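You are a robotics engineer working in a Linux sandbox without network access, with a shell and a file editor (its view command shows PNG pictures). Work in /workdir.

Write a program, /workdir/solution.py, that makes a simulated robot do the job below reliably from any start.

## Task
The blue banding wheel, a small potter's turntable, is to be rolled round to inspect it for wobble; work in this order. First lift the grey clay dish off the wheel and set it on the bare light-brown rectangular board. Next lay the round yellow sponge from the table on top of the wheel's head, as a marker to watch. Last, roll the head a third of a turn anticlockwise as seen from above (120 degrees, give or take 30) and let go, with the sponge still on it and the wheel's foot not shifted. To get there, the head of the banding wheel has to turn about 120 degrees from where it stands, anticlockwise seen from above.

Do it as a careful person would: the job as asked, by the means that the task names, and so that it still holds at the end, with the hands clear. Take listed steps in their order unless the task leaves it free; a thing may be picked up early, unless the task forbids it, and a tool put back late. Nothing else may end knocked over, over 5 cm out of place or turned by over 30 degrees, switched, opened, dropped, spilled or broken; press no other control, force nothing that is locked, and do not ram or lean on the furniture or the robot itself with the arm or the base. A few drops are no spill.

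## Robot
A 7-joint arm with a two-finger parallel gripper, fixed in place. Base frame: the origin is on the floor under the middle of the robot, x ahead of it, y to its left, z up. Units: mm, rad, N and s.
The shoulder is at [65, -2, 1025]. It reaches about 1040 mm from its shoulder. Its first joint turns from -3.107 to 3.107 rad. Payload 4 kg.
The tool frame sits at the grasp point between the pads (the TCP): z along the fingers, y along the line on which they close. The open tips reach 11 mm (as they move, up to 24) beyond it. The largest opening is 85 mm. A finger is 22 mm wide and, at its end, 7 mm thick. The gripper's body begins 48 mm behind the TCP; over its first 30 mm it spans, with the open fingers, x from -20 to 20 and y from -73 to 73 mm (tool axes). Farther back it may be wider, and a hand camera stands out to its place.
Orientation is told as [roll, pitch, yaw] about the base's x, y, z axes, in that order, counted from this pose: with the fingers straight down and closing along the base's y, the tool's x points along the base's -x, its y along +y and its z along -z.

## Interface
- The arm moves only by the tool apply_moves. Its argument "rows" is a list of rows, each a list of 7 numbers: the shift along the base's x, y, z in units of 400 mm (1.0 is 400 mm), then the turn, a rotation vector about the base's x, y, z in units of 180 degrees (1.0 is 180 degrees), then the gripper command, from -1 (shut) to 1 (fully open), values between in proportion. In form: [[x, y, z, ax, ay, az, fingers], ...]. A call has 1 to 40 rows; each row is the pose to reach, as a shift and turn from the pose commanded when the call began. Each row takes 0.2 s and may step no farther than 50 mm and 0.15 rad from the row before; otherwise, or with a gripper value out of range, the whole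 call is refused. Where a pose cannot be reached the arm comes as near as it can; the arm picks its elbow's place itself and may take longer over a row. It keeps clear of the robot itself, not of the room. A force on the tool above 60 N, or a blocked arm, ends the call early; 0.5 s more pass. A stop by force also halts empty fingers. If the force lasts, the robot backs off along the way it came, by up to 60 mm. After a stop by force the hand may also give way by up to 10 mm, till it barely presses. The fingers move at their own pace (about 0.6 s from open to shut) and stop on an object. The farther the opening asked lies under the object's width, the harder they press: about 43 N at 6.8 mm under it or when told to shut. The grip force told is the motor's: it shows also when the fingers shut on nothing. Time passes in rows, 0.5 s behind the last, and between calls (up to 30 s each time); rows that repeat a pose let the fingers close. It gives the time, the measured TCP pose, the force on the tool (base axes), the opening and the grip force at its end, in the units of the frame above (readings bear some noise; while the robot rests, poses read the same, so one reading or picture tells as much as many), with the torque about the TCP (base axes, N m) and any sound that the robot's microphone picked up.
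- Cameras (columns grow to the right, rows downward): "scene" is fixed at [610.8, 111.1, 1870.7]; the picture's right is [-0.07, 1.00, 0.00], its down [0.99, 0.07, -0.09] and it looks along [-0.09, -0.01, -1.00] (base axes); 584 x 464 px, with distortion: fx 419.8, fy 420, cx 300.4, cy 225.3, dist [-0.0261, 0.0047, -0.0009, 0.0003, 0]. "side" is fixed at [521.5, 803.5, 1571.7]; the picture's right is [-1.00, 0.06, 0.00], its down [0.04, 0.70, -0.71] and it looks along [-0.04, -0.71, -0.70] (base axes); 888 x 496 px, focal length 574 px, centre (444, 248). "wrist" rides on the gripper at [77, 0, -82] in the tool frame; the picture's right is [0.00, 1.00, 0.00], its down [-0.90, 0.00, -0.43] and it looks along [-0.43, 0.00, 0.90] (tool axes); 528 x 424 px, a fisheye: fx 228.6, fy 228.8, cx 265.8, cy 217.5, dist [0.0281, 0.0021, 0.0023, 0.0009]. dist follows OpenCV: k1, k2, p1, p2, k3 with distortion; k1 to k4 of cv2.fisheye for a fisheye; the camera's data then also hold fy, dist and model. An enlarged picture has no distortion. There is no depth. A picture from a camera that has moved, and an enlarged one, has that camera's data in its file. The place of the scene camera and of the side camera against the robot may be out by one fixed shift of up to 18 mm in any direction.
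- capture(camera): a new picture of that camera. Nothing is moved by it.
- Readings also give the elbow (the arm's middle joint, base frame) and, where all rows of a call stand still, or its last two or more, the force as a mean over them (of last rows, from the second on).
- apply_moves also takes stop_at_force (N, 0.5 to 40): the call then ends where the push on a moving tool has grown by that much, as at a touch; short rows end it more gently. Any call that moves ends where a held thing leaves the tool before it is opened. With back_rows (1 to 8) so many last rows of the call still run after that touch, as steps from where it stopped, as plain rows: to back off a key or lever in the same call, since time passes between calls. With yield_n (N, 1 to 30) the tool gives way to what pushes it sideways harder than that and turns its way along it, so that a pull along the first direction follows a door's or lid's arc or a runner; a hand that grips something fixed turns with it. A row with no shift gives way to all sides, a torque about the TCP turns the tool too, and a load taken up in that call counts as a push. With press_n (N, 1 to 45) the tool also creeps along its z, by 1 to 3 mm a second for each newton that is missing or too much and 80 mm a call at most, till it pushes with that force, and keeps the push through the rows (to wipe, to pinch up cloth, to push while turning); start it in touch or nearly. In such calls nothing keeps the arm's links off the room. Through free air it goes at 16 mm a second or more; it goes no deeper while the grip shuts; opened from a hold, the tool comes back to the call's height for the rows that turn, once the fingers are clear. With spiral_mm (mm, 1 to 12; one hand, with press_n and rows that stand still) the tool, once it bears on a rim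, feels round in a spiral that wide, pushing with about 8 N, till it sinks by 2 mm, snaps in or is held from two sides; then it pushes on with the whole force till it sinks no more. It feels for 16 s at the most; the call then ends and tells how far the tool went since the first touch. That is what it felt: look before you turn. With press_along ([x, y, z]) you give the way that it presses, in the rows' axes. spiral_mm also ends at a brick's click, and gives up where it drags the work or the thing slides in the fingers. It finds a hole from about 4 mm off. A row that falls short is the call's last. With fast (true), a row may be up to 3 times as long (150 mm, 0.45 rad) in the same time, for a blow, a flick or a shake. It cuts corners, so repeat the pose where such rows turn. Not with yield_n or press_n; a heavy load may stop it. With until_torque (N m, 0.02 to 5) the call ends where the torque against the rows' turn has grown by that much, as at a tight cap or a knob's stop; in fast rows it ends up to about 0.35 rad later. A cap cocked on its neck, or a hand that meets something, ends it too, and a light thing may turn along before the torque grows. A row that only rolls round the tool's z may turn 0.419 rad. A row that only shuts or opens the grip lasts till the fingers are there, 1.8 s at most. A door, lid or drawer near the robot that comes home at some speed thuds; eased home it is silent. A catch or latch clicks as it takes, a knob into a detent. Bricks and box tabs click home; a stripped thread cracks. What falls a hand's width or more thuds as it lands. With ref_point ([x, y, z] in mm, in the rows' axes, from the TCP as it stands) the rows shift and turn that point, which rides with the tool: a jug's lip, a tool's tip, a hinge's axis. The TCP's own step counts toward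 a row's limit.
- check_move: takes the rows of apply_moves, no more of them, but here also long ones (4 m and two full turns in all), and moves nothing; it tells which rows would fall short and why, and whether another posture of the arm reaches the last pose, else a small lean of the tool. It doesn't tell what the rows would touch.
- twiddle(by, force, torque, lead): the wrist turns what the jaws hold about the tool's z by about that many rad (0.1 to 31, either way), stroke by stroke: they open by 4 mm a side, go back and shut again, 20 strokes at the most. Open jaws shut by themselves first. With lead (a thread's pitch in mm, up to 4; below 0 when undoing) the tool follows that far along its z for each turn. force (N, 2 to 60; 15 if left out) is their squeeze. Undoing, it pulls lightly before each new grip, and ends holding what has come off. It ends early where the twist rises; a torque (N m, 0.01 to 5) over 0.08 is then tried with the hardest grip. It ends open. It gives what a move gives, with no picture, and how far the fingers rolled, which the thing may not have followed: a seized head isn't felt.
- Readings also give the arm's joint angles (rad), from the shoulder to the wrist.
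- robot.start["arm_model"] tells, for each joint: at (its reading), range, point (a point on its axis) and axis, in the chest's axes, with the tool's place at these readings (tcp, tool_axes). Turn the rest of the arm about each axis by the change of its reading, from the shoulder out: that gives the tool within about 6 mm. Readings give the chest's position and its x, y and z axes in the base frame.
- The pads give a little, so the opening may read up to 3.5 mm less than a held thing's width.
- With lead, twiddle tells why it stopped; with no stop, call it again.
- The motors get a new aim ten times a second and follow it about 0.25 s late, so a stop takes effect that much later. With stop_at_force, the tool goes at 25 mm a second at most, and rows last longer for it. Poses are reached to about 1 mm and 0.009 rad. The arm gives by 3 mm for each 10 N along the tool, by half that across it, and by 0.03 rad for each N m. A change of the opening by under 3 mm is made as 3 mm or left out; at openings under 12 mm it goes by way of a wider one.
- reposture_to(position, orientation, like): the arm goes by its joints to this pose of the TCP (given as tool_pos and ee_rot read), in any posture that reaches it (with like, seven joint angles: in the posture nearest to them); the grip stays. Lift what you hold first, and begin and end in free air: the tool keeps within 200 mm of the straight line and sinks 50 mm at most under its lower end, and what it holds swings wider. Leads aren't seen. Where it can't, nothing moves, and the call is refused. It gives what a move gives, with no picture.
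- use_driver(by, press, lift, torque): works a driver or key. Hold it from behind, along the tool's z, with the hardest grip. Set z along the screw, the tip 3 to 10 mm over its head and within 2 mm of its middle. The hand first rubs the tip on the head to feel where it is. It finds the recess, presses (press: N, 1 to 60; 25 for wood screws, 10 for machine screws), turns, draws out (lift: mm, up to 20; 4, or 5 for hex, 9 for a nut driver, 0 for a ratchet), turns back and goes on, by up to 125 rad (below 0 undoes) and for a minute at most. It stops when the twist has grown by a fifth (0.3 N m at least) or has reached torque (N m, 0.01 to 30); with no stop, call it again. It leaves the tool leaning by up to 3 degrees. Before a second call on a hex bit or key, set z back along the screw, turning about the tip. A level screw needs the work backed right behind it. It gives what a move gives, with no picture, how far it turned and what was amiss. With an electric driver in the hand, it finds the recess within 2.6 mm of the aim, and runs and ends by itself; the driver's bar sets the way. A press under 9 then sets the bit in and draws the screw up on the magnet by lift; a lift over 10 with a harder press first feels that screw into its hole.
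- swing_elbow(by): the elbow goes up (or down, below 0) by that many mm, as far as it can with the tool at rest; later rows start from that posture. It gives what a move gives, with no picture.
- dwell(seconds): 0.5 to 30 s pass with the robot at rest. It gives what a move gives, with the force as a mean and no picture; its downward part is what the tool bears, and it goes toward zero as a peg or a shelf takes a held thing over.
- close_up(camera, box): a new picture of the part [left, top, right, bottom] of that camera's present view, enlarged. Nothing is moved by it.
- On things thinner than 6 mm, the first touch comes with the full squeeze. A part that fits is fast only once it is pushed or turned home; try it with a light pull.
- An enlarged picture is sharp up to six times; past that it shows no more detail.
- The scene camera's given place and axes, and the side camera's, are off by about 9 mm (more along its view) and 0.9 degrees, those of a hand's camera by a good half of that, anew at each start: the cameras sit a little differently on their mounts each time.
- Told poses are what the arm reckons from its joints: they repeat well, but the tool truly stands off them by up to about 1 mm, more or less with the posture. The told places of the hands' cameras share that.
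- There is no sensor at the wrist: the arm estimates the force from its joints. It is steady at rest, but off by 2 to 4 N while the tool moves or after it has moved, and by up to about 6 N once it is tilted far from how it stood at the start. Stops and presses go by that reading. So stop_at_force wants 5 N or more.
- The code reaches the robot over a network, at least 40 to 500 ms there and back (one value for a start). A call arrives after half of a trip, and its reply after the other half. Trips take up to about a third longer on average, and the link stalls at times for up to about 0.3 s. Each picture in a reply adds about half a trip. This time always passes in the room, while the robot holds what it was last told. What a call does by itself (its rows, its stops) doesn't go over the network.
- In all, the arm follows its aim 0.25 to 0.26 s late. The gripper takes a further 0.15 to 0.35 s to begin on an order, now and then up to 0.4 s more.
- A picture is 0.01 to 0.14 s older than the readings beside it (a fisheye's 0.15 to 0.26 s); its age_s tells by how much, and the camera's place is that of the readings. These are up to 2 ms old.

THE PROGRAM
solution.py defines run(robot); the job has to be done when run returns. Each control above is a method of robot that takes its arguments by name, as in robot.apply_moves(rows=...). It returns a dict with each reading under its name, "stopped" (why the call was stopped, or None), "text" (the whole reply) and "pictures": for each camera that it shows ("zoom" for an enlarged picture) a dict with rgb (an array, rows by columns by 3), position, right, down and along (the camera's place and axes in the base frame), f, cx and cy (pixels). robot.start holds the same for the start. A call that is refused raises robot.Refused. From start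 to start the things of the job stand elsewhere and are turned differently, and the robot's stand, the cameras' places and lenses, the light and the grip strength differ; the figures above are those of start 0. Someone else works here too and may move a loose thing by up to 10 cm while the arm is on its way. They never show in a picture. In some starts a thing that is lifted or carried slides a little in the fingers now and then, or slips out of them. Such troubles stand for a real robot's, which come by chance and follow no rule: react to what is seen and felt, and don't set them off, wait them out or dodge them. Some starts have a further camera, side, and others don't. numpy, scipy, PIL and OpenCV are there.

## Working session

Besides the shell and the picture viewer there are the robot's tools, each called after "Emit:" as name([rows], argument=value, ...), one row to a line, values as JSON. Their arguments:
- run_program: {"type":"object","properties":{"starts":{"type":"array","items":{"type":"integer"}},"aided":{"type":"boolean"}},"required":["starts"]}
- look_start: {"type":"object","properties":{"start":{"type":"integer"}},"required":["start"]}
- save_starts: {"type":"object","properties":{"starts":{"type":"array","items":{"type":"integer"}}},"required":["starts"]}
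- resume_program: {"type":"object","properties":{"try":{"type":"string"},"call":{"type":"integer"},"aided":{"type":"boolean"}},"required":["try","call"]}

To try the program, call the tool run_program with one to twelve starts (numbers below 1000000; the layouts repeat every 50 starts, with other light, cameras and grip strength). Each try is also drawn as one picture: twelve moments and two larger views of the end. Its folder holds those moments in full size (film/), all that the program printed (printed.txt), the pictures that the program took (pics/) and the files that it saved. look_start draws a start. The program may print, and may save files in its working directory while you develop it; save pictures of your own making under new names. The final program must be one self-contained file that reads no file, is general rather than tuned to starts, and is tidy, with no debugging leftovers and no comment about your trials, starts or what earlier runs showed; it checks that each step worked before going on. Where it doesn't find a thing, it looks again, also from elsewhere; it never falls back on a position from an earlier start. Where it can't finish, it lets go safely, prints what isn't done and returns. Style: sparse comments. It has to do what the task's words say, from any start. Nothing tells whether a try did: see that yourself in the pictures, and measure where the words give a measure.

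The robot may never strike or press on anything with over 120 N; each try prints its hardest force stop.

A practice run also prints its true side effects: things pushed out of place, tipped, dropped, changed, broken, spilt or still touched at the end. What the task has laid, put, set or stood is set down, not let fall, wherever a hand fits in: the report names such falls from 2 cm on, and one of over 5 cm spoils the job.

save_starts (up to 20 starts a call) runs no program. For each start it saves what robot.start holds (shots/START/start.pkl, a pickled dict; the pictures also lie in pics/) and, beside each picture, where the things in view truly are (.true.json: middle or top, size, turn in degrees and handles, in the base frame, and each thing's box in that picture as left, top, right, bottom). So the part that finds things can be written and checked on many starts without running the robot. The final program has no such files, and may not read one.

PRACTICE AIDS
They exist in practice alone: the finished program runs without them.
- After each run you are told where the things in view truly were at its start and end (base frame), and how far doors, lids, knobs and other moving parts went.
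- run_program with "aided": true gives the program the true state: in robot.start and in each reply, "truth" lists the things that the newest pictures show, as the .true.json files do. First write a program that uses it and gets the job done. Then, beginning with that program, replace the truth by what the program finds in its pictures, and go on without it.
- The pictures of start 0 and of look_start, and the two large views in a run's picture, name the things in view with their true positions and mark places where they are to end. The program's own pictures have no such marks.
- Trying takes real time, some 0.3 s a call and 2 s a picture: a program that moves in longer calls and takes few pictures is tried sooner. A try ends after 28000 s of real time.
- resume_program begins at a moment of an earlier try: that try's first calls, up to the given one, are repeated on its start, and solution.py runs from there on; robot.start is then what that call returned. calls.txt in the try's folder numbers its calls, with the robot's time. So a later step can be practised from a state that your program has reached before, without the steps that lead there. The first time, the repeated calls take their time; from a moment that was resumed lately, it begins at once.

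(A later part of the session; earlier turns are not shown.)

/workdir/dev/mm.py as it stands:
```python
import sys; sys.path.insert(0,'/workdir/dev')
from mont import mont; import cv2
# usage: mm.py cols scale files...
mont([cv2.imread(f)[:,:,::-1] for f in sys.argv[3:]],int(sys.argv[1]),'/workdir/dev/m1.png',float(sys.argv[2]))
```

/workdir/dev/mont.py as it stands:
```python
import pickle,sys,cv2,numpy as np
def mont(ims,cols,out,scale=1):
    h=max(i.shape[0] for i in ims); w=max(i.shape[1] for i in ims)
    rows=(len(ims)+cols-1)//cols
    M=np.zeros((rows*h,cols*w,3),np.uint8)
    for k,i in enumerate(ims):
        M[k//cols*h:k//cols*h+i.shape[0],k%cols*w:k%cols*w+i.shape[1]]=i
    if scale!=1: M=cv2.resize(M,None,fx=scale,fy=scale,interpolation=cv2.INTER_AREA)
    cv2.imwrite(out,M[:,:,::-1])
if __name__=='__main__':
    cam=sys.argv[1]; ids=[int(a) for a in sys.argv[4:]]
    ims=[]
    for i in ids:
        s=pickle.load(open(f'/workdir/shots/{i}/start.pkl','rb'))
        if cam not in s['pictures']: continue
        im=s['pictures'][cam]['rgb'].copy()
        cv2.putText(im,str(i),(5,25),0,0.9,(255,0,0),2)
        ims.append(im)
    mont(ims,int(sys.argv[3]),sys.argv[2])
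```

```bash
cd /workdir/runs/004_start0; head -72 printed.txt | cut -c1-260; python3 /workdir/dev/mm.py 4 0.85 my_v0.png my_v1.png my_v2.png my_v3.png my_v0z.png my_v1z.png my_v2z.png my_v3z.png my_g2.png my_g3.png my_g5.png my_g8.png my_sc0.png my_sc1.png my_sc2.png my_sc3.png
```

```text
az [80. 90.]
travel [ 607.  368. 1019.] [ 0.83  0.5   0.21  1.47  0.21  0.62 -0.52]
rep t 8.6 pos [606.6, 367.7, 1020.1] rot [0.002, 0.614, -2.847] F [-1.0, 1.8, 1.9] T [-0.4, 0.14, -0.08] gap 85.2 0.1 q [0.833, 0.499, 0.213, 1.475, 0.201, 0.611, -0.511] stop None None
   TRUTH v0 [700.0, 396.0, 892.0] 0 [508.0, 63.0, 783.0] [881.0, -120.0, 798.0] [700.0, 396.0, 871.0] -0.0
   TRUTH sc0 [700.0, 396.0, 892.0] 0 [508.0, 63.0, 783.0] [881.0, -120.0, 798.0] [700.0, 396.0, 871.0] -0.0
travel [ 627.  331. 1019.] [ 0.17  0.53 -0.45  1.48  0.17  0.58  1.69]
rep t 16.5 pos [627.5, 331.3, 1019.5] rot [0.609, 0.002, -0.843] F [-0.9, -0.1, 1.0] T [-0.02, -0.09, 0.03] gap 85.2 0.1 q [0.143, 0.538, -0.496, 1.478, 0.209, 0.585, 1.656] stop None None
   TRUTH v1 [700.0, 396.0, 892.0] 0 [508.0, 63.0, 783.0] [881.0, -120.0, 798.0] [700.0, 396.0, 871.0] -0.0
travel [ 679.  278. 1000.] [-0.02  0.78 -0.27  1.16 -0.65  1.04 -0.03]
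rep t 22.8 pos [678.9, 277.5, 999.9] rot [-0.789, -0.002, 2.969] F [-1.4, 1.1, 0.5] T [-0.23, -0.04, -0.15] gap 85.2 0.1 q [-0.03, 0.784, -0.271, 1.162, -0.653, 1.042, -0.024] stop None None
   TRUTH v2 [700.0, 396.0, 892.0] 0 [508.0, 63.0, 783.0] [881.0, -120.0, 798.0] [700.0, 396.0, 871.0] -0.0
go t 24.9 pos [674.5, 250.4, 963.7] rot [-1.011, 0.0, 2.965] F [-0.7, 2.2, 1.8] T [-0.29, 0.14, -0.01] gap 17.7 0.0 q [-0.246, 0.885, -0.443, 1.339, -0.848, 0.937, 0.328] stop None None
   TRUTH v3 [700.0, 396.0, 892.0] 0 [508.0, 63.0, 783.0] [881.0, -120.0, 798.0] [700.0, 396.0, 871.0] -0.0
go t 26.7 pos [679.8, 283.9, 926.8] rot [-1.011, -0.002, 2.965] F [-1.5, 1.6, 1.6] T [-0.28, -0.1, 0.0] gap 17.7 0.1 q [-0.19, 0.955, -0.456, 1.335, -0.869, 0.85, 0.365] stop None None
go t 28.5 pos [685.2, 309.1, 911.4] rot [-1.011, 0.0, 2.965] F [-1.9, 1.6, 1.7] T [-0.24, -0.14, -0.16] gap 17.7 0.1 q [-0.145, 0.993, -0.459, 1.311, -0.878, 0.808, 0.363] stop None None
go t 30.4 pos [684.6, 309.4, 912.7] rot [-1.03, 0.001, 2.967] F [-2.5, 2.2, 4.3] T [0.41, -0.15, -0.21] gap 4.5 39.5 q [-0.159, 1.0, -0.475, 1.318, -0.89, 0.805, 0.389] stop None None
   TRUTH g1 [699.0, 398.0, 894.0] 2 [508.0, 63.0, 783.0] [881.0, -120.0, 798.0] [700.0, 396.0, 871.0] 1.1
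go t 32.3 pos [684.7, 307.9, 944.9] rot [-0.99, 0.005, 2.969] F [-0.5, 1.1, -0.9] T [-0.24, 0.16, -0.15] gap 3.9 39.7 q [-0.127, 0.927, -0.431, 1.29, -0.848, 0.852, 0.281] stop None None
   TRUTH g2 [700.0, 395.0, 919.0] 8 [508.0, 63.0, 783.0] [881.0, -120.0, 798.0] [700.0, 396.0, 871.0] 0.8
   TRUTH sc1 [699.0, 395.0, 918.0] 7 [508.0, 63.0, 783.0] [881.0, -120.0, 798.0] [700.0, 396.0, 871.0] 0.8
go t 37.2 pos [508.6, -25.9, 946.1] rot [-1.016, -0.007, 3.14] F [-1.5, 1.9, -1.2] T [-0.4, 0.15, 0.06] gap 3.9 39.8 q [-0.798, 0.84, -0.391, 1.499, -0.593, 1.417, 0.719] stop None None
   TRUTH g3 [507.0, 63.0, 922.0] 6 [508.0, 63.0, 783.0] [881.0, -120.0, 798.0] [700.0, 396.0, 871.0] 0.8
   TRUTH sc2 [508.0, 63.0, 922.0] 6 [508.0, 63.0, 783.0] [881.0, -120.0, 798.0] [700.0, 396.0, 871.0] 0.8
go t 39.8 pos [508.1, -24.3, 842.8] rot [-1.014, 0.002, -3.14] F [-2.4, 1.3, -0.3] T [-0.48, -0.17, -0.09] gap 3.9 39.5 q [-0.784, 1.019, -0.365, 1.531, -0.571, 1.255, 0.859] stop None None
   TRUTH g4 [507.0, 65.0, 818.0] 7 [508.0, 63.0, 783.0] [881.0, -120.0, 798.0] [700.0, 396.0, 871.0] 0.8
go t 42.9 pos [508.0, -26.3, 820.3] rot [-1.037, 0.0, -3.136] F [-1.3, 1.4, 2.7] T [0.12, -0.09, -0.23] gap 4.5 39.6 q [-0.787, 1.079, -0.363, 1.51, -0.565, 1.25, 0.887] stop stopped in row 10: the force on the tool changed by as much as was asked; the command
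   TRUTH g5 [506.0, 63.0, 801.0] 3 [508.0, 63.0, 783.0] [881.0, -120.0, 798.0] [700.0, 396.0, 871.0] 0.8
go t 45.3 pos [507.8, -26.3, 819.5] rot [-1.012, 0.002, -3.138] F [-0.9, 1.9, 2.1] T [-0.32, -0.06, -0.14] gap 15.9 0.0 q [-0.78, 1.063, -0.358, 1.522, -0.562, 1.23, 0.883] stop None None
   TRUTH g6 [506.0, 62.0, 799.0] 0 [508.0, 63.0, 783.0] [881.0, -120.0, 798.0] [700.0, 396.0, 871.0] 0.8
go t 47.4 pos [507.4, -64.8, 843.8] rot [-1.01, 0.002, 3.135] F [-2.3, 1.3, 0.6] T [-0.03, -0.14, -0.32] gap 15.9 0.1 q [-0.826, 1.038, -0.342, 1.449, -0.538, 1.339, 0.857] stop None None
   TRUTH g7 [506.0, 62.0, 799.0] 0 [508.0, 63.0, 783.0] [881.0, -120.0, 798.0] [700.0, 396.0, 871.0] 0.8
go t 49.5 pos [507.1, -63.9, 953.5] rot [-1.011, -0.002, -3.136] F [-1.9, 0.9, 1.3] T [-0.14, -0.14, -0.25] gap 85.2 0.1 q [-0.833, 0.859, -0.37, 1.407, -0.56, 1.511, 0.721] stop None None
   TRUTH g8 [506.0, 62.0, 799.0] 0 [508.0, 63.0, 783.0] [881.0, -120.0, 798.0] [700.0, 396.0, 871.0] 0.8
travel [ 786. -106.  943.] [-0.15  0.69 -0.    1.44 -0.    0.31  0.01]
rep t 54.5 pos [785.5, -106.4, 943.2] rot [0.005, 0.694, 3.002] F [-1.0, -0.2, 1.3] T [-0.05, -0.15, 0.16] gap 85.2 0.1 q [-0.14, 0.693, 0.014, 1.44, -0.026, 0.314, 0.028] stop None None
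   TRUTH s0 [506.0, 62.0, 799.0] 0 [508.0, 63.0, 783.0] [881.0, -120.0, 798.0] [700.0, 396.0, 871.0] 0.8
   TRUTH sc3 [506.0, 62.0, 799.0] 0 [508.0, 63.0, 783.0] [881.0, -120.0, 798.0] [700.0, 396.0, 871.0] 0.8
go t 56.7 pos [836.4, -113.0, 850.5] rot [-0.009, 0.702, 2.995] F [-0.1, 0.9, 1.5] T [-0.2, 0.03, 0.19] gap 85.2 0.0 q [-0.152, 0.923, -0.003, 1.304, -0.035, 0.213, 0.037] stop None None
   TRUTH s1 [506.0, 62.0, 799.0] 0 [508.0, 63.0, 783.0] [881.0, -120.0, 798.0] [700.0, 396.0, 871.0] 0.8
go t 60.4 pos [876.7, -119.9, 804.1] rot [0.004, 0.702, 2.994] F [0.2, 0.2, 1.9] T [-0.11, 0.19, 0.32] gap 85.2 0.1 q [-0.136, 1.077, 0.021, 1.117, -0.038, 0.246, 0.023] stop None None
   TRUTH s2 [506.0, 62.0, 799.0] 0 [508.0, 63.0, 783.0] [881.0, -120.0, 798.0] [700.0, 396.0, 871.0] 0.8
go t 62.3 pos [876.5, -119.7, 804.3] rot [0.004, 0.702, 2.994] F [0.1, 0.1, 2.3] T [-0.08, 0.2, 0.34] gap 70.5 1.3 q [-0.136, 1.075, 0.021, 1.119, -0.038, 0.244, 0.023] stop None None
go t 63.9 pos [876.3, -119.7, 804.6] rot [0.004, 0.702, 2.994] F [-0.1, 0.6, 2.6] T [-0.12, 0.22, 0.3] gap 59.1 3.4 q [-0.136, 1.075, 0.021, 1.121, -0.038, 0.244, 0.023] stop None None
go t 65.4 pos [875.8, -119.8, 804.9] rot [0.004, 0.702, 2.994] F [-0.3, 0.3, 2.3] T [-0.1, 0.16, 0.29] gap 54.3 5.0 q [-0.136, 1.075, 0.021, 1.122, -0.038, 0.244, 0.023] stop None None
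   TRUTH s3 [506.0, 62.0, 799.0] 0 [508.0, 63.0, 783.0] [884.0, -121.0, 797.0] [700.0, 396.0, 871.0] 0.8
go t 67.7 pos [876.2, -119.0, 944.4] rot [0.003, 0.698, 2.993] F [0.8, 0.6, 1.6] T [-0.16, 0.12, 0.03] gap 54.3 4.6 q [-0.131, 0.899, 0.031, 1.011, -0.033, 0.534, 0.014] stop None None
   TRUTH s4 [506.0, 62.0, 799.0] 0 [508.0, 63.0, 783.0] [885.0, -121.0, 936.0] [700.0, 396.0, 871.0] 0.8
go t 73.0 pos [716.6, 383.0, 942.8] rot [-0.002, 0.691, -2.588] F [-0.3, 1.0, 1.1] T [-0.19, -0.13, 0.1] gap 54.3 4.6 q [0.473, 0.754, -0.079, 1.318, 0.068, 0.38, -0.01] stop None None
   TRUTH p0 [506.0, 62.0, 799.0] 0 [508.0, 63.0, 783.0] [724.0, 388.0, 934.0] [700.0, 396.0, 871.0] 0.8
go t 75.9 pos [715.1, 383.0, 904.4] rot [0.002, 0.7, -2.585] F [-1.5, 1.3, 2.5] T [-0.3, -0.18, 0.15] gap 54.3 4.6 q [0.48, 0.799, -0.066, 1.375, 0.073, 0.269, -0.017] stop None None
   TRUTH p1 [506.0, 62.0, 799.0] 0 [508.0, 63.0, 783.0] [723.0, 387.0, 897.0] [700.0, 396.0, 871.0] 0.8
go t 78.0 pos [714.9, 383.0, 904.0] rot [0.002, 0.7, -2.585] F [-1.4, 1.6, 1.4] T [-0.33, -0.16, 0.14] gap 85.2 0.2 q [0.482, 0.799, -0.066, 1.375, 0.073, 0.269, -0.017] stop None None
   TRUTH p2 [506.0, 62.0, 799.0] 0 [508.0, 63.0, 783.0] [721.0, 386.0, 898.0] [700.0, 396.0, 871.0] 0.8
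go t 79.9 pos [676.3, 359.4, 957.4] rot [0.002, 0.7, -2.585] F [0.7, 2.1, 0.7] T [-0.17, 0.14, -0.1] gap 85.2 0.1 q [0.468, 0.639, -0.079, 1.503, 0.07, 0.304, -0.016] stop None None
   TRUTH p3 [506.0, 62.0, 799.0] 0 [508.0, 63.0, 783.0] [721.0, 386.0, 898.0] [700.0, 396.0, 871.0] 0.8
go t 81.6 pos [607.3, 338.3, 1010.3] rot [-0.004, 0.698, -2.587] F [-0.7, 0.0, 1.3] T [-0.03, 0.06, 0.0] gap 85.2 0.1 q [0.501, 0.429, -0.068, 1.679, 0.068, 0.337, -0.052] stop None None
   TRUTH p4 [506.0, 62.0, 799.0] 0 [508.0, 63.0, 783.0] [721.0, 386.0, 898.0] [700.0, 396.0, 871.0] 0.8
go t 84.0 pos [625.5, 429.5, 919.9] rot [-0.002, 0.7, -2.594] F [-0.6, 0.8, 1.6] T [-0.17, -0.01, 0.1] gap 0.0 34.8 q [0.756, 0.681, 0.113, 1.56, 0.098, 0.211, -0.232] stop None None
   TRUTH t0 [506.0, 62.0, 799.0] 0 [508.0, 63.0, 783.0] [721.0, 386.0, 898.0] [700.0, 396.0, 871.0] 0.8
go t 87.3 pos [626.0, 429.7, 905.1] rot [-0.004, 0.707, -2.587] F [-0.2, 0.9, 2.8] T [-0.16, 0.13, 0.11] gap 0.0 32.9 q [0.749, 0.703, 0.108, 1.58, 0.099, 0.159, -0.229] stop stopped in row 11: the force on the tool changed by as much as was asked; the command
   TRUTH t1 [506.0, 62.0, 799.0] 0 [508.0, 63.0, 783.0] [721.0, 386.0, 898.0] [700.0, 396.0, 871.0] 0.5
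turn t 95.8 pos [697.0, 314.8, 905.2] rot [0.004, 0.702, -2.583] F [-2.0, 1.7, 6.4] T [-0.52, -0.16, -0.16] gap 0.0 33.3 q [0.3, 0.719, -0.197, 1.566, 0.182, 0.173, -0.01] stop None None
t: 95.8
tool_pos: [697.0, 314.8, 905.2]
ee_rot: [0.004, 0.702, -2.583]
ft_force: [-2.0, 1.7, 6.4]
mean force: [-1.78, 1.55, 6.47]
ft_torque: [-0.52, -0.16, -0.16]
finger_gap: 0.0
finger_force: 33.3
joint angles: [0.3, 0.719, -0.197, 1.566, 0.182, 0.173, -0.01]
elbow: [325.1, 76.0, 1342.1]
```

View /workdir/dev/m1.png

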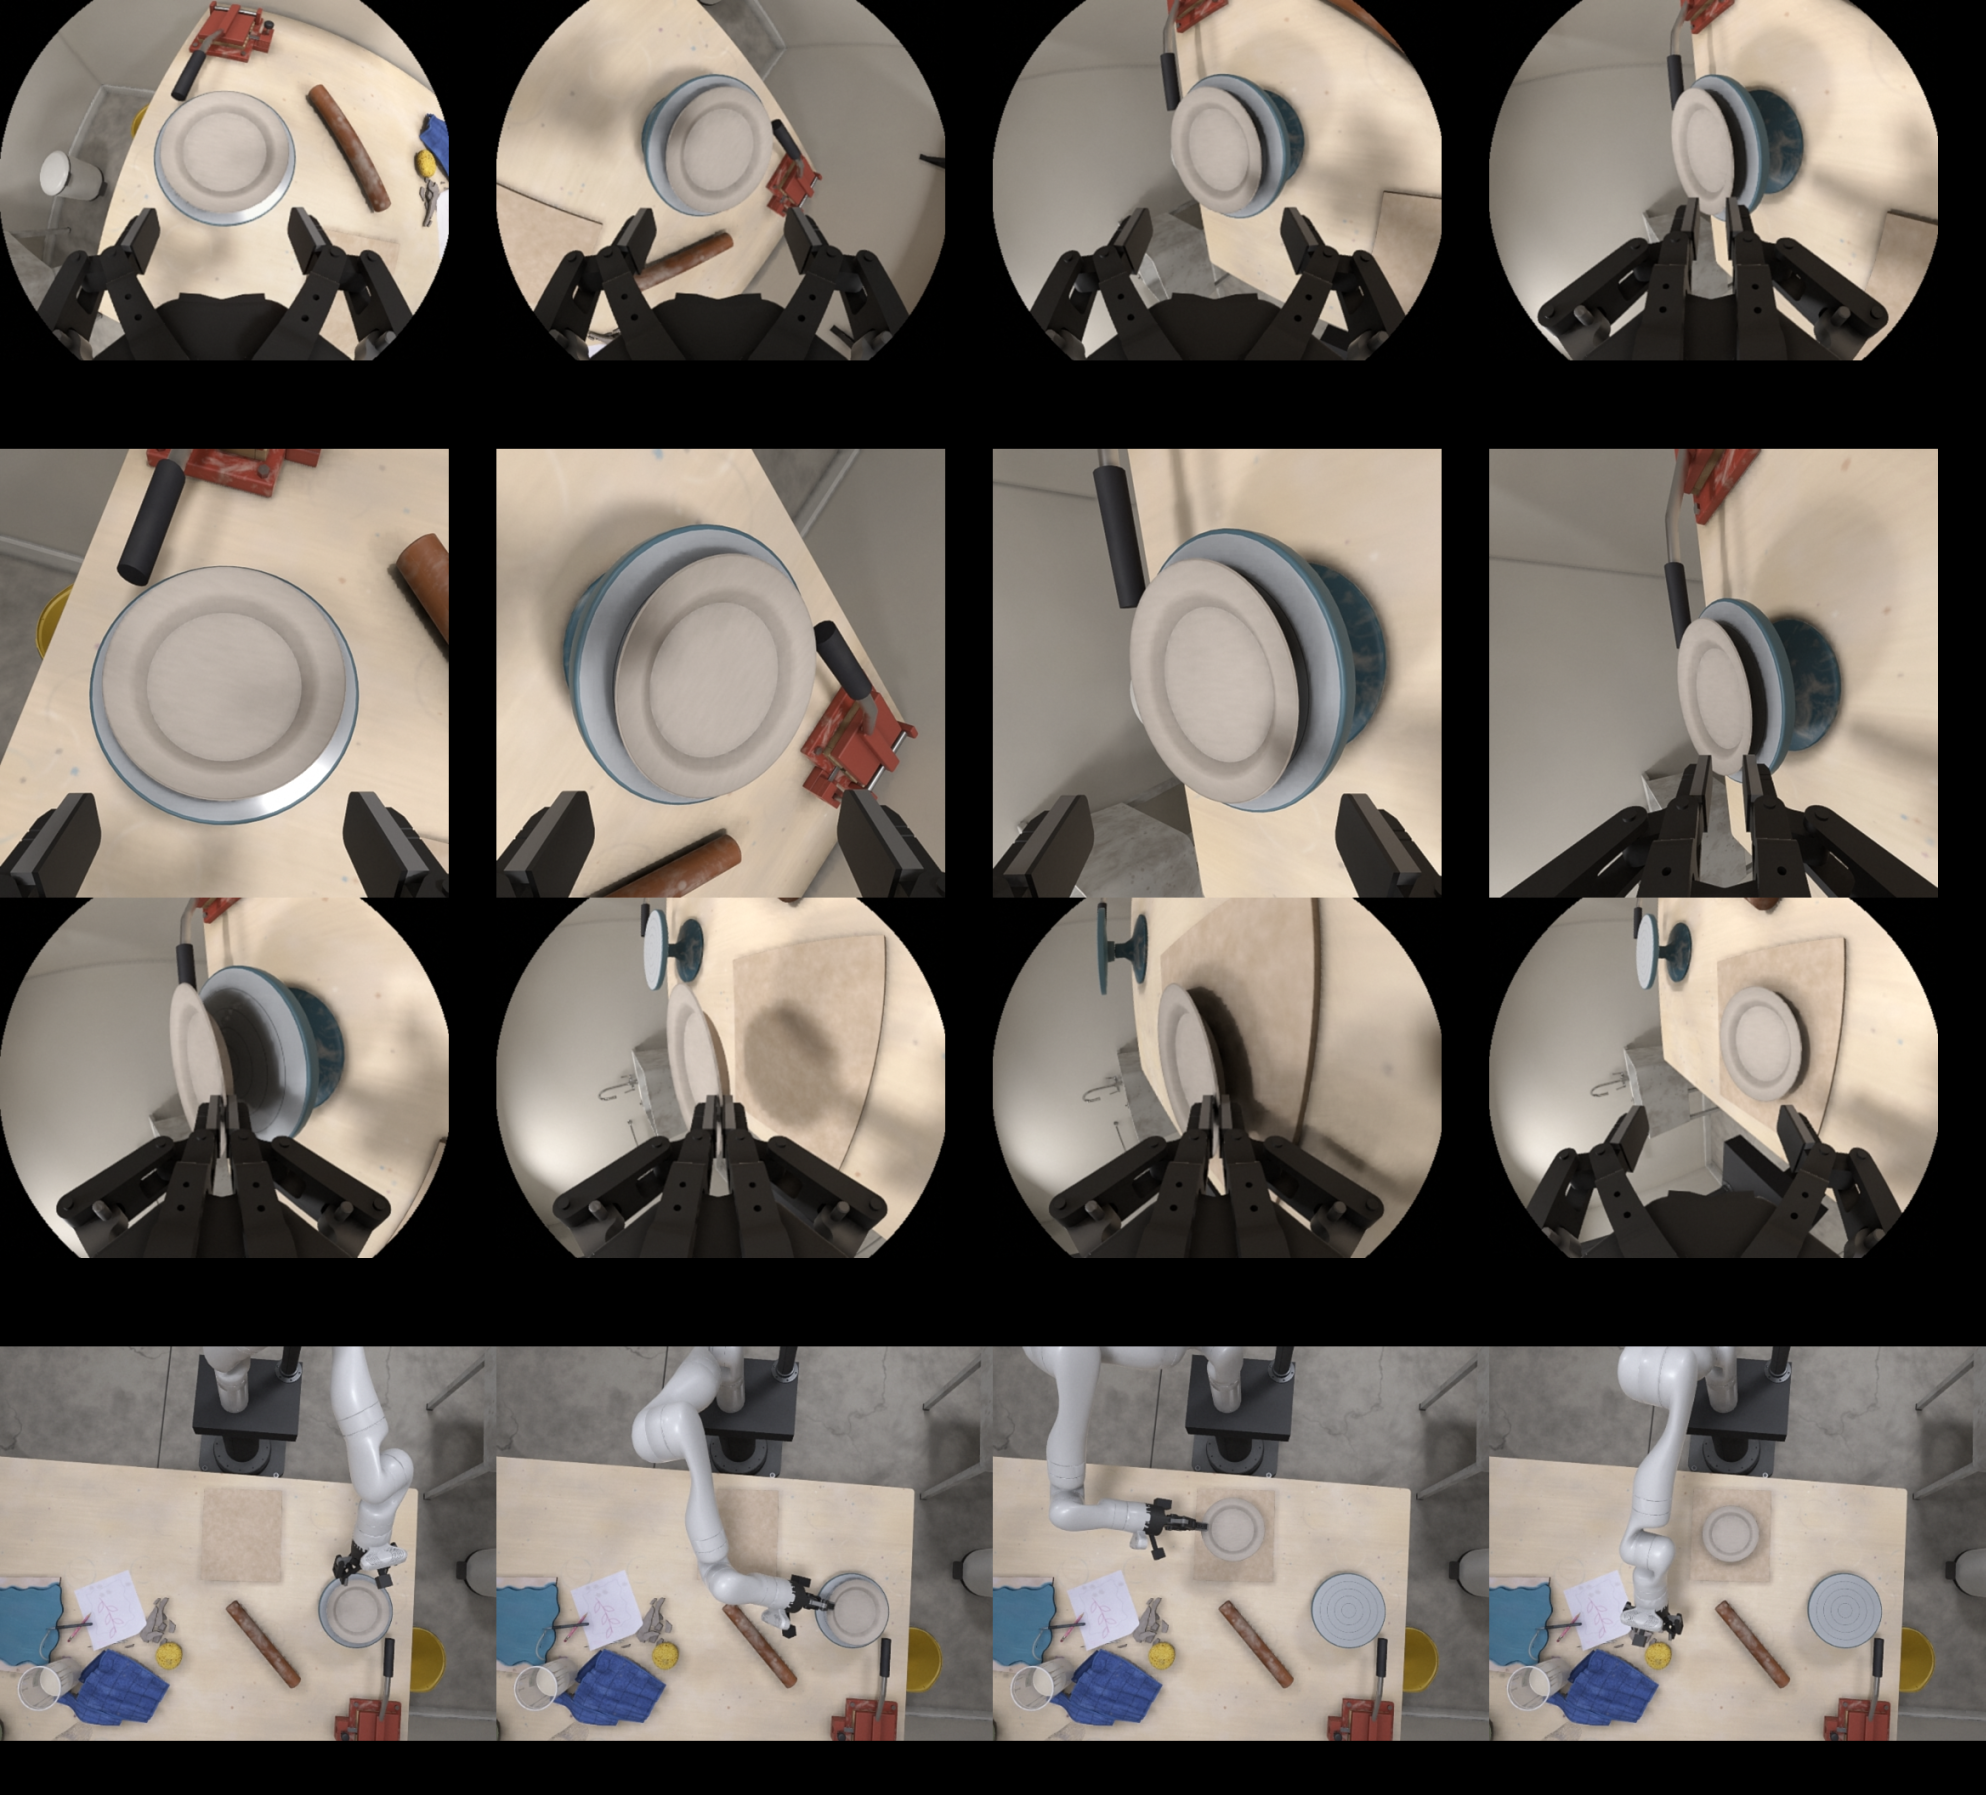

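View /workdir/runs/004_start0/my_g5s.png

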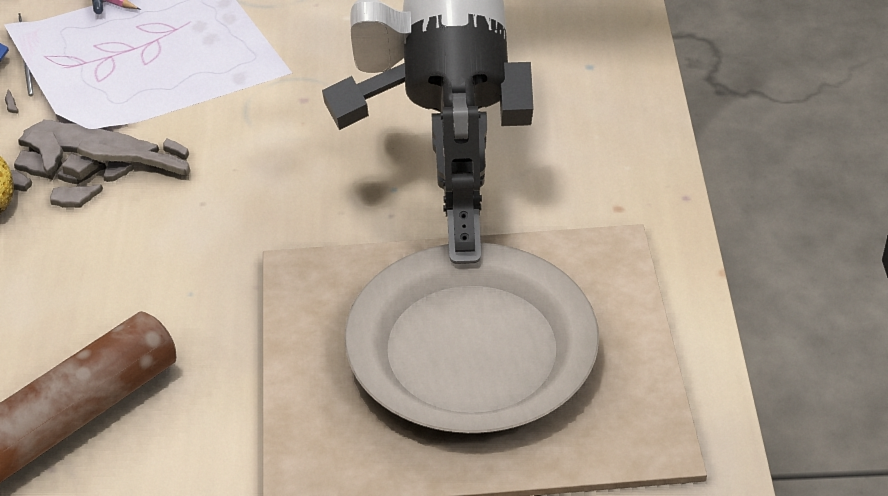

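Emit:
run_program(starts=[1,2,3,4,5,6,7,8,9,10,11,12], aided=true)

```text
start 1: the program ran to its end; ended at 95 s after 72 calls; force stops 0; side effects: none; picture: runs/005_start1/film.png
truly, at the start (base frame, mm): clay dish middle [843.0, 365.0, 892.0], turned -90.0 degrees; spare board middle [416.0, 82.0, 783.0], turned 57.0 degrees; round sponge middle [831.0, -70.0, 798.0]; banding wheel top [843.0, 365.0, 880.0], turned -90.0 degrees; head of the banding wheel middle [843.0, 365.0, 871.0], turned to -0.0 degrees (shut 0.0, open 360.0)
truly, at the end (base frame, mm): clay dish middle [415.0, 81.0, 799.0], turned -70.0 degrees; spare board middle [416.0, 82.0, 783.0], turned 57.0 degrees; round sponge middle [844.0, 388.0, 898.0]; banding wheel top [843.0, 365.0, 880.0], turned 30.0 degrees; head of the banding wheel middle [843.0, 365.0, 871.0], turned to 119.5 degrees (shut 0.0, open 360.0); banding wheel middle [843.0, 365.0, 811.0], turned -90.0 degrees; lever of the tile press middle [957.0, 545.0, 834.0], turned to -0.0 degrees (shut 0.0, open 88.0); rolling pin middle [967.0, 122.0, 801.0], turned 44.0 degrees; lifting knob of the tile press middle [1000.0, 516.0, 809.0], slid to -0.0 (shut 0.0, open 10.0)
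truly, parts that move: head of the banding wheel turns from 0 (shut) to 360 (open) degrees: -0 at the start, -1 to 121.6 on the way, 119.5 at the end; lever of the tile press turns from 0 (shut) to 88 (open) degrees: -0 at the start, -0 to -0 on the way, -0 at the end; lifting knob of the tile press slides from 0 (shut) to 10 (open) mm: -0 at the start, -0 to -0 on the way, -0 at the end
.0] [863.0, 353.0, 898.0] [843.0, 365.0, 871.0] 2.3
go t 78.2 pos [744.6, 319.1, 1011.3] rot [0.002, 0.7, -2.7] F [1.2, -1.8, -1.9] T [0.18, 0.15, 0.1] gap 85.2 0.1 q [0.407, 0.67, -0.051, 1.25, 0.059, 0.524, -0.035] stop None None
   TRUTH p4 [415.0, 81.0, 799.0] 0 [416.0, 82.0, 783.0] [863.0, 353.0, 898.0] [843.0, 365.0, 871.0] 2.3
go t 80.0 pos [772.5, 407.1, 920.0] rot [0.005, 0.69, -2.705] F [0.7, -1.5, -1.2] T [0.21, 0.01, 0.13] gap 0.0 35.3 q [0.567, 0.918, 0.049, 1.049, 0.084, 0.492, -0.176] stop None None
   TRUTH t0 [415.0, 81.0, 799.0] 0 [416.0, 82.0, 783.0] [863.0, 353.0, 898.0] [843.0, 365.0, 871.0] 2.3
go t 83.0 pos [773.0, 408.0, 905.8] rot [0.002, 0.705, -2.707] F [0.7, -0.7, 0.2] T [0.06, 0.15, 0.07] gap 0.0 33.9 q [0.571, 0.93, 0.056, 1.082, 0.084, 0.429, -0.185] stop stopped in row 11: the force on the tool changed by as much as was asked; the commanded pose now lies on the row's line, as far along as the tool got None
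   TRUTH t1 [415.0, 81.0, 799.0] 0 [416.0, 82.0, 783.0] [863.0, 353.0, 898.0] [843.0, 365.0, 871.0] 1.6
turn t 91.3 pos [831.2, 285.9, 905.6] rot [0.0, 0.719, -2.703] F [-0.4, -1.7, 5.6] T [0.3, -0.23, 0.07] gap 0.0 33.8 q [0.257, 0.939, -0.154, 1.089, 0.093, 0.405, 0.063] stop None None
t: 91.3
tool_pos: [831.2, 285.9, 905.6]
ee_rot: [0.0, 0.719, -2.703]
ft_force: [-0.4, -1.7, 5.6]
mean force: [-0.42, -1.7, 5.56]
ft_torque: [0.3, -0.23, 0.07]
finger_gap: 0.0
finger_force: 33.8
joint angles: [0.257, 0.939, -0.154, 1.089, 0.093, 0.405, 0.063]
elbow: [388.9, 81.0, 1274.0]
joints allow a turn about the tool's z of: [3.84, -3.665]
chest position: [-0.3, -0.2, 1024.8]
chest axes: [[1.0, 0.0, 0.0003], [0.0, 1.0, 0.0001], [-0.0003, -0.0001, 1.0]]
   TRUTH t2 [415.0, 81.0, 799.0] 0 [416.0, 82.0, 783.0] [843.0, 388.0, 898.0] [843.0, 365.0, 871.0] 121.6
go t 93.0 pos [829.8, 284.5, 915.7] rot [0.003, 0.686, -2.703] F [1.3, -1.8, -2.2] T [0.26, 0.01, 0.04] gap 0.0 35.0 q [0.262, 0.934, -0.152, 1.042, 0.091, 0.49, 0.063] stop None None
   TRUTH t3 [415.0, 81.0, 799.0] 0 [416.0, 82.0, 783.0] [844.0, 388.0, 898.0] [843.0, 365.0, 871.0] 119.5
go t 94.6 pos [743.6, 319.4, 1009.5] rot [-0.002, 0.692, -2.705] F [0.2, -0.9, -2.2] T [0.19, -0.01, 0.05] gap 85.2 0.1 q [0.387, 0.675, -0.087, 1.243, 0.103, 0.538, -0.068] stop None None
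   TRUTH t4 [415.0, 81.0, 799.0] 0 [416.0, 82.0, 783.0] [844.0, 388.0, 898.0] [843.0, 365.0, 871.0] 119.5
   TRUTH sc4 [415.0, 81.0, 799.0] 0 [416.0, 82.0, 783.0] [844.0, 388.0, 898.0] [843.0, 365.0, 871.0] 119.5

start 2: the program ran to its end; ended at 107 s after 72 calls; force stops 0; side effects: none; picture: runs/005_start2/film.png
truly, at the start (base frame, mm): clay dish middle [810.0, 415.0, 892.0], turned -90.0 degrees; spare board middle [531.0, 303.0, 783.0], turned 24.0 degrees; round sponge middle [831.0, -20.0, 798.0]; banding wheel top [810.0, 415.0, 880.0], turned -90.0 degrees; head of the banding wheel middle [810.0, 415.0, 871.0], turned to -0.0 degrees (shut 0.0, open 360.0)
truly, at the end (base frame, mm): clay dish middle [531.0, 305.0, 799.0], turned -80.0 degrees; spare board middle [531.0, 303.0, 783.0], turned 24.0 degrees; round sponge middle [810.0, 439.0, 898.0]; banding wheel top [810.0, 415.0, 880.0], turned 30.0 degrees; head of the banding wheel middle [810.0, 415.0, 871.0], turned to 120.4 degrees (shut 0.0, open 360.0); banding wheel middle [810.0, 415.0, 811.0], turned -90.0 degrees; rolling pin middle [934.0, 172.0, 801.0], turned 44.0 degrees; lever of the tile press middle [957.0, 595.0, 834.0], turned to -0.0 degrees (shut 0.0, open 88.0); lifting knob of the tile press middle [1000.0, 566.0, 809.0], slid to -0.0 (shut 0.0, open 10.0); clay scrap middle [749.0, -22.0, 783.0], turned -90.0 degrees
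truly, parts that move: head of the banding wheel turns from 0 (shut) to 360 (open) degrees: -0 at the start, -0 to 121.4 on the way, 120.4 at the end; lever of the tile press turns from 0 (shut) to 88 (open) degrees: -0 at the start, -0 to -0 on the way, -0 at the end; lifting knob of the tile press slides from 0 (shut) to 10 (open) mm: -0 at the start, -0 to -0 on the way, -0 at the end
 404.0, 898.0] [810.0, 415.0, 871.0] 2.2
go t 86.1 pos [714.6, 362.5, 1011.1] rot [0.0, 0.696, -2.641] F [1.8, -1.6, -1.5] T [0.23, 0.02, 0.15] gap 84.8 0.1 q [0.475, 0.654, -0.058, 1.276, 0.079, 0.517, -0.061] stop None None
   TRUTH p4 [531.0, 305.0, 799.0] 0 [531.0, 303.0, 783.0] [831.0, 404.0, 898.0] [810.0, 415.0, 871.0] 2.2
go t 88.9 pos [737.0, 452.3, 920.5] rot [0.005, 0.7, -2.632] F [1.3, -1.1, -0.2] T [0.16, -0.09, 0.25] gap 0.0 31.8 q [0.632, 0.899, 0.037, 1.098, 0.105, 0.452, -0.19] stop None None
   TRUTH t0 [531.0, 305.0, 799.0] 0 [531.0, 303.0, 783.0] [831.0, 404.0, 898.0] [810.0, 415.0, 871.0] 2.2
go t 92.7 pos [737.5, 453.1, 904.3] rot [0.002, 0.698, -2.632] F [0.5, -2.3, 1.0] T [0.26, 0.03, 0.19] gap 0.0 33.7 q [0.632, 0.92, 0.037, 1.107, 0.105, 0.424, -0.19] stop stopped in row 11: the force on the tool changed by as much as was asked; the commanded pose now lies on the row's line, as far along as the tool got None
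   TRUTH t1 [531.0, 305.0, 799.0] 0 [531.0, 303.0, 783.0] [831.0, 404.0, 898.0] [810.0, 415.0, 871.0] 1.5
turn t 101.4 pos [803.4, 335.3, 904.0] rot [0.0, 0.71, -2.634] F [1.4, -0.9, 5.6] T [0.36, -0.18, 0.19] gap 0.0 33.9 q [0.316, 0.929, -0.171, 1.117, 0.115, 0.398, 0.051] stop None None
t: 101.4
tool_pos: [803.4, 335.3, 904.0]
ee_rot: [0.0, 0.71, -2.634]
ft_force: [1.4, -0.9, 5.6]
mean force: [1.36, -1.05, 6.04]
ft_torque: [0.36, -0.18, 0.19]
finger_gap: 0.0
finger_force: 33.9
joint angles: [0.316, 0.929, -0.171, 1.117, 0.115, 0.398, 0.051]
elbow: [381.0, 98.9, 1277.9]
joints allow a turn about the tool's z of: [3.84, -3.665]
chest position: [-0.4, 0.0, 1024.9]
chest axes: [[1.0, 0.0, 0.0002], [0.0, 1.0, 0.0], [-0.0002, 0.0, 1.0]]
   TRUTH t2 [531.0, 305.0, 799.0] 0 [531.0, 303.0, 783.0] [809.0, 439.0, 898.0] [810.0, 415.0, 871.0] 121.4
go t 103.5 pos [802.8, 333.9, 915.7] rot [0.0, 0.689, -2.635] F [-0.2, -2.2, -0.2] T [0.25, -0.23, 0.16] gap 0.0 31.0 q [0.316, 0.918, -0.173, 1.082, 0.113, 0.464, 0.051] stop None None
   TRUTH t3 [531.0, 305.0, 799.0] 0 [531.0, 303.0, 783.0] [810.0, 439.0, 898.0] [810.0, 415.0, 871.0] 120.4
go t 105.6 pos [713.6, 362.0, 1010.5] rot [-0.004, 0.695, -2.642] F [0.7, -2.4, -1.3] T [0.41, -0.19, 0.15] gap 85.2 0.1 q [0.45, 0.656, -0.098, 1.279, 0.122, 0.517, -0.091] stop None None
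   TRUTH t4 [531.0, 305.0, 799.0] 0 [531.0, 303.0, 783.0] [810.0, 439.0, 898.0] [810.0, 415.0, 871.0] 120.4
   TRUTH sc4 [531.0, 305.0, 799.0] 0 [531.0, 303.0, 783.0] [810.0, 439.0, 898.0] [810.0, 415.0, 871.0] 120.4

start 3: the program ran to its end; ended at 107 s after 72 calls; force stops 0; side effects: none; picture: runs/005_start3/film.png
truly, at the start (base frame, mm): clay dish middle [799.0, 315.0, 892.0], turned -90.0 degrees; spare board middle [446.0, 73.0, 783.0], turned 101.0 degrees; round sponge middle [881.0, -120.0, 798.0]; banding wheel top [799.0, 315.0, 880.0], turned -90.0 degrees; head of the banding wheel middle [799.0, 315.0, 871.0], turned to -0.0 degrees (shut 0.0, open 360.0)
truly, at the end (base frame, mm): clay dish middle [446.0, 71.0, 799.0], turned -80.0 degrees; spare board middle [446.0, 73.0, 783.0], turned 101.0 degrees; round sponge middle [800.0, 337.0, 898.0]; banding wheel top [799.0, 315.0, 880.0], turned 30.0 degrees; head of the banding wheel middle [799.0, 315.0, 871.0], turned to 120.4 degrees (shut 0.0, open 360.0); banding wheel middle [799.0, 315.0, 811.0], turned -90.0 degrees; rolling pin middle [923.0, 72.0, 801.0], turned 44.0 degrees; lever of the tile press middle [1007.0, 495.0, 834.0], turned to -0.0 degrees (shut 0.0, open 88.0); lifting knob of the tile press middle [1050.0, 466.0, 809.0], slid to -0.0 (shut 0.0, open 10.0)
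truly, parts that move: head of the banding wheel turns from 0 (shut) to 360 (open) degrees: -0 at the start, -0 to 121.7 on the way, 120.4 at the end; lever of the tile press turns from 0 (shut) to 88 (open) degrees: -0 at the start, -0 to -0 on the way, -0 at the end; lifting knob of the tile press slides from 0 (shut) to 10 (open) mm: -0 at the start, -0 to -0 on the way, -0 at the end
1, 0.07, -0.21] gap 85.2 0.1 q [0.328, 0.742, -0.07, 1.297, 0.052, 0.4, -0.002] stop None None
   TRUTH p3 [446.0, 71.0, 799.0] 0 [446.0, 73.0, 783.0] [818.0, 303.0, 898.0] [799.0, 315.0, 871.0] 1.8
go t 87.7 pos [697.5, 272.0, 1008.8] rot [0.003, 0.696, -2.73] F [0.1, 1.8, 0.2] T [-0.06, 0.07, -0.14] gap 85.2 0.2 q [0.363, 0.534, -0.056, 1.503, 0.061, 0.408, -0.037] stop None None
   TRUTH p4 [446.0, 71.0, 799.0] 0 [446.0, 73.0, 783.0] [818.0, 303.0, 898.0] [799.0, 315.0, 871.0] 1.8
go t 89.9 pos [731.6, 359.7, 922.3] rot [0.007, 0.695, -2.732] F [-0.7, 1.1, 1.0] T [0.12, 0.12, -0.33] gap 0.0 18.6 q [0.565, 0.78, 0.079, 1.339, 0.087, 0.335, -0.194] stop None None
   TRUTH t0 [446.0, 71.0, 799.0] 0 [446.0, 73.0, 783.0] [818.0, 303.0, 898.0] [799.0, 315.0, 871.0] 1.8
go t 93.3 pos [732.3, 361.1, 906.2] rot [-0.005, 0.705, -2.747] F [-1.0, 0.1, 3.9] T [0.15, -0.07, 0.01] gap 0.0 15.4 q [0.569, 0.803, 0.086, 1.361, 0.082, 0.281, -0.208] stop None None
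   TRUTH t1 [446.0, 71.0, 799.0] 0 [446.0, 73.0, 783.0] [818.0, 303.0, 898.0] [799.0, 315.0, 871.0] 0.6
turn t 102.0 pos [784.8, 237.2, 906.0] rot [-0.007, 0.707, -2.747] F [0.0, 0.5, 6.1] T [0.1, 0.13, 0.08] gap 0.0 15.0 q [0.187, 0.813, -0.175, 1.358, 0.122, 0.278, 0.031] stop None None
t: 102.0
tool_pos: [784.8, 237.2, 906.0]
ee_rot: [-0.007, 0.707, -2.747]
ft_force: [0.0, 0.5, 6.1]
mean force: [0.06, 0.46, 6.03]
ft_torque: [0.1, 0.13, 0.08]
finger_gap: 0.0
finger_force: 15.0
joint angles: [0.187, 0.813, -0.175, 1.358, 0.122, 0.278, 0.031]
elbow: [361.0, 51.0, 1315.1]
joints allow a turn about the tool's z of: [4.014, -3.84]
chest position: [-0.1, 0.0, 1024.9]
chest axes: [[1.0, 0.0, 0.0001], [0.0, 1.0, 0.0], [-0.0001, 0.0, 1.0]]
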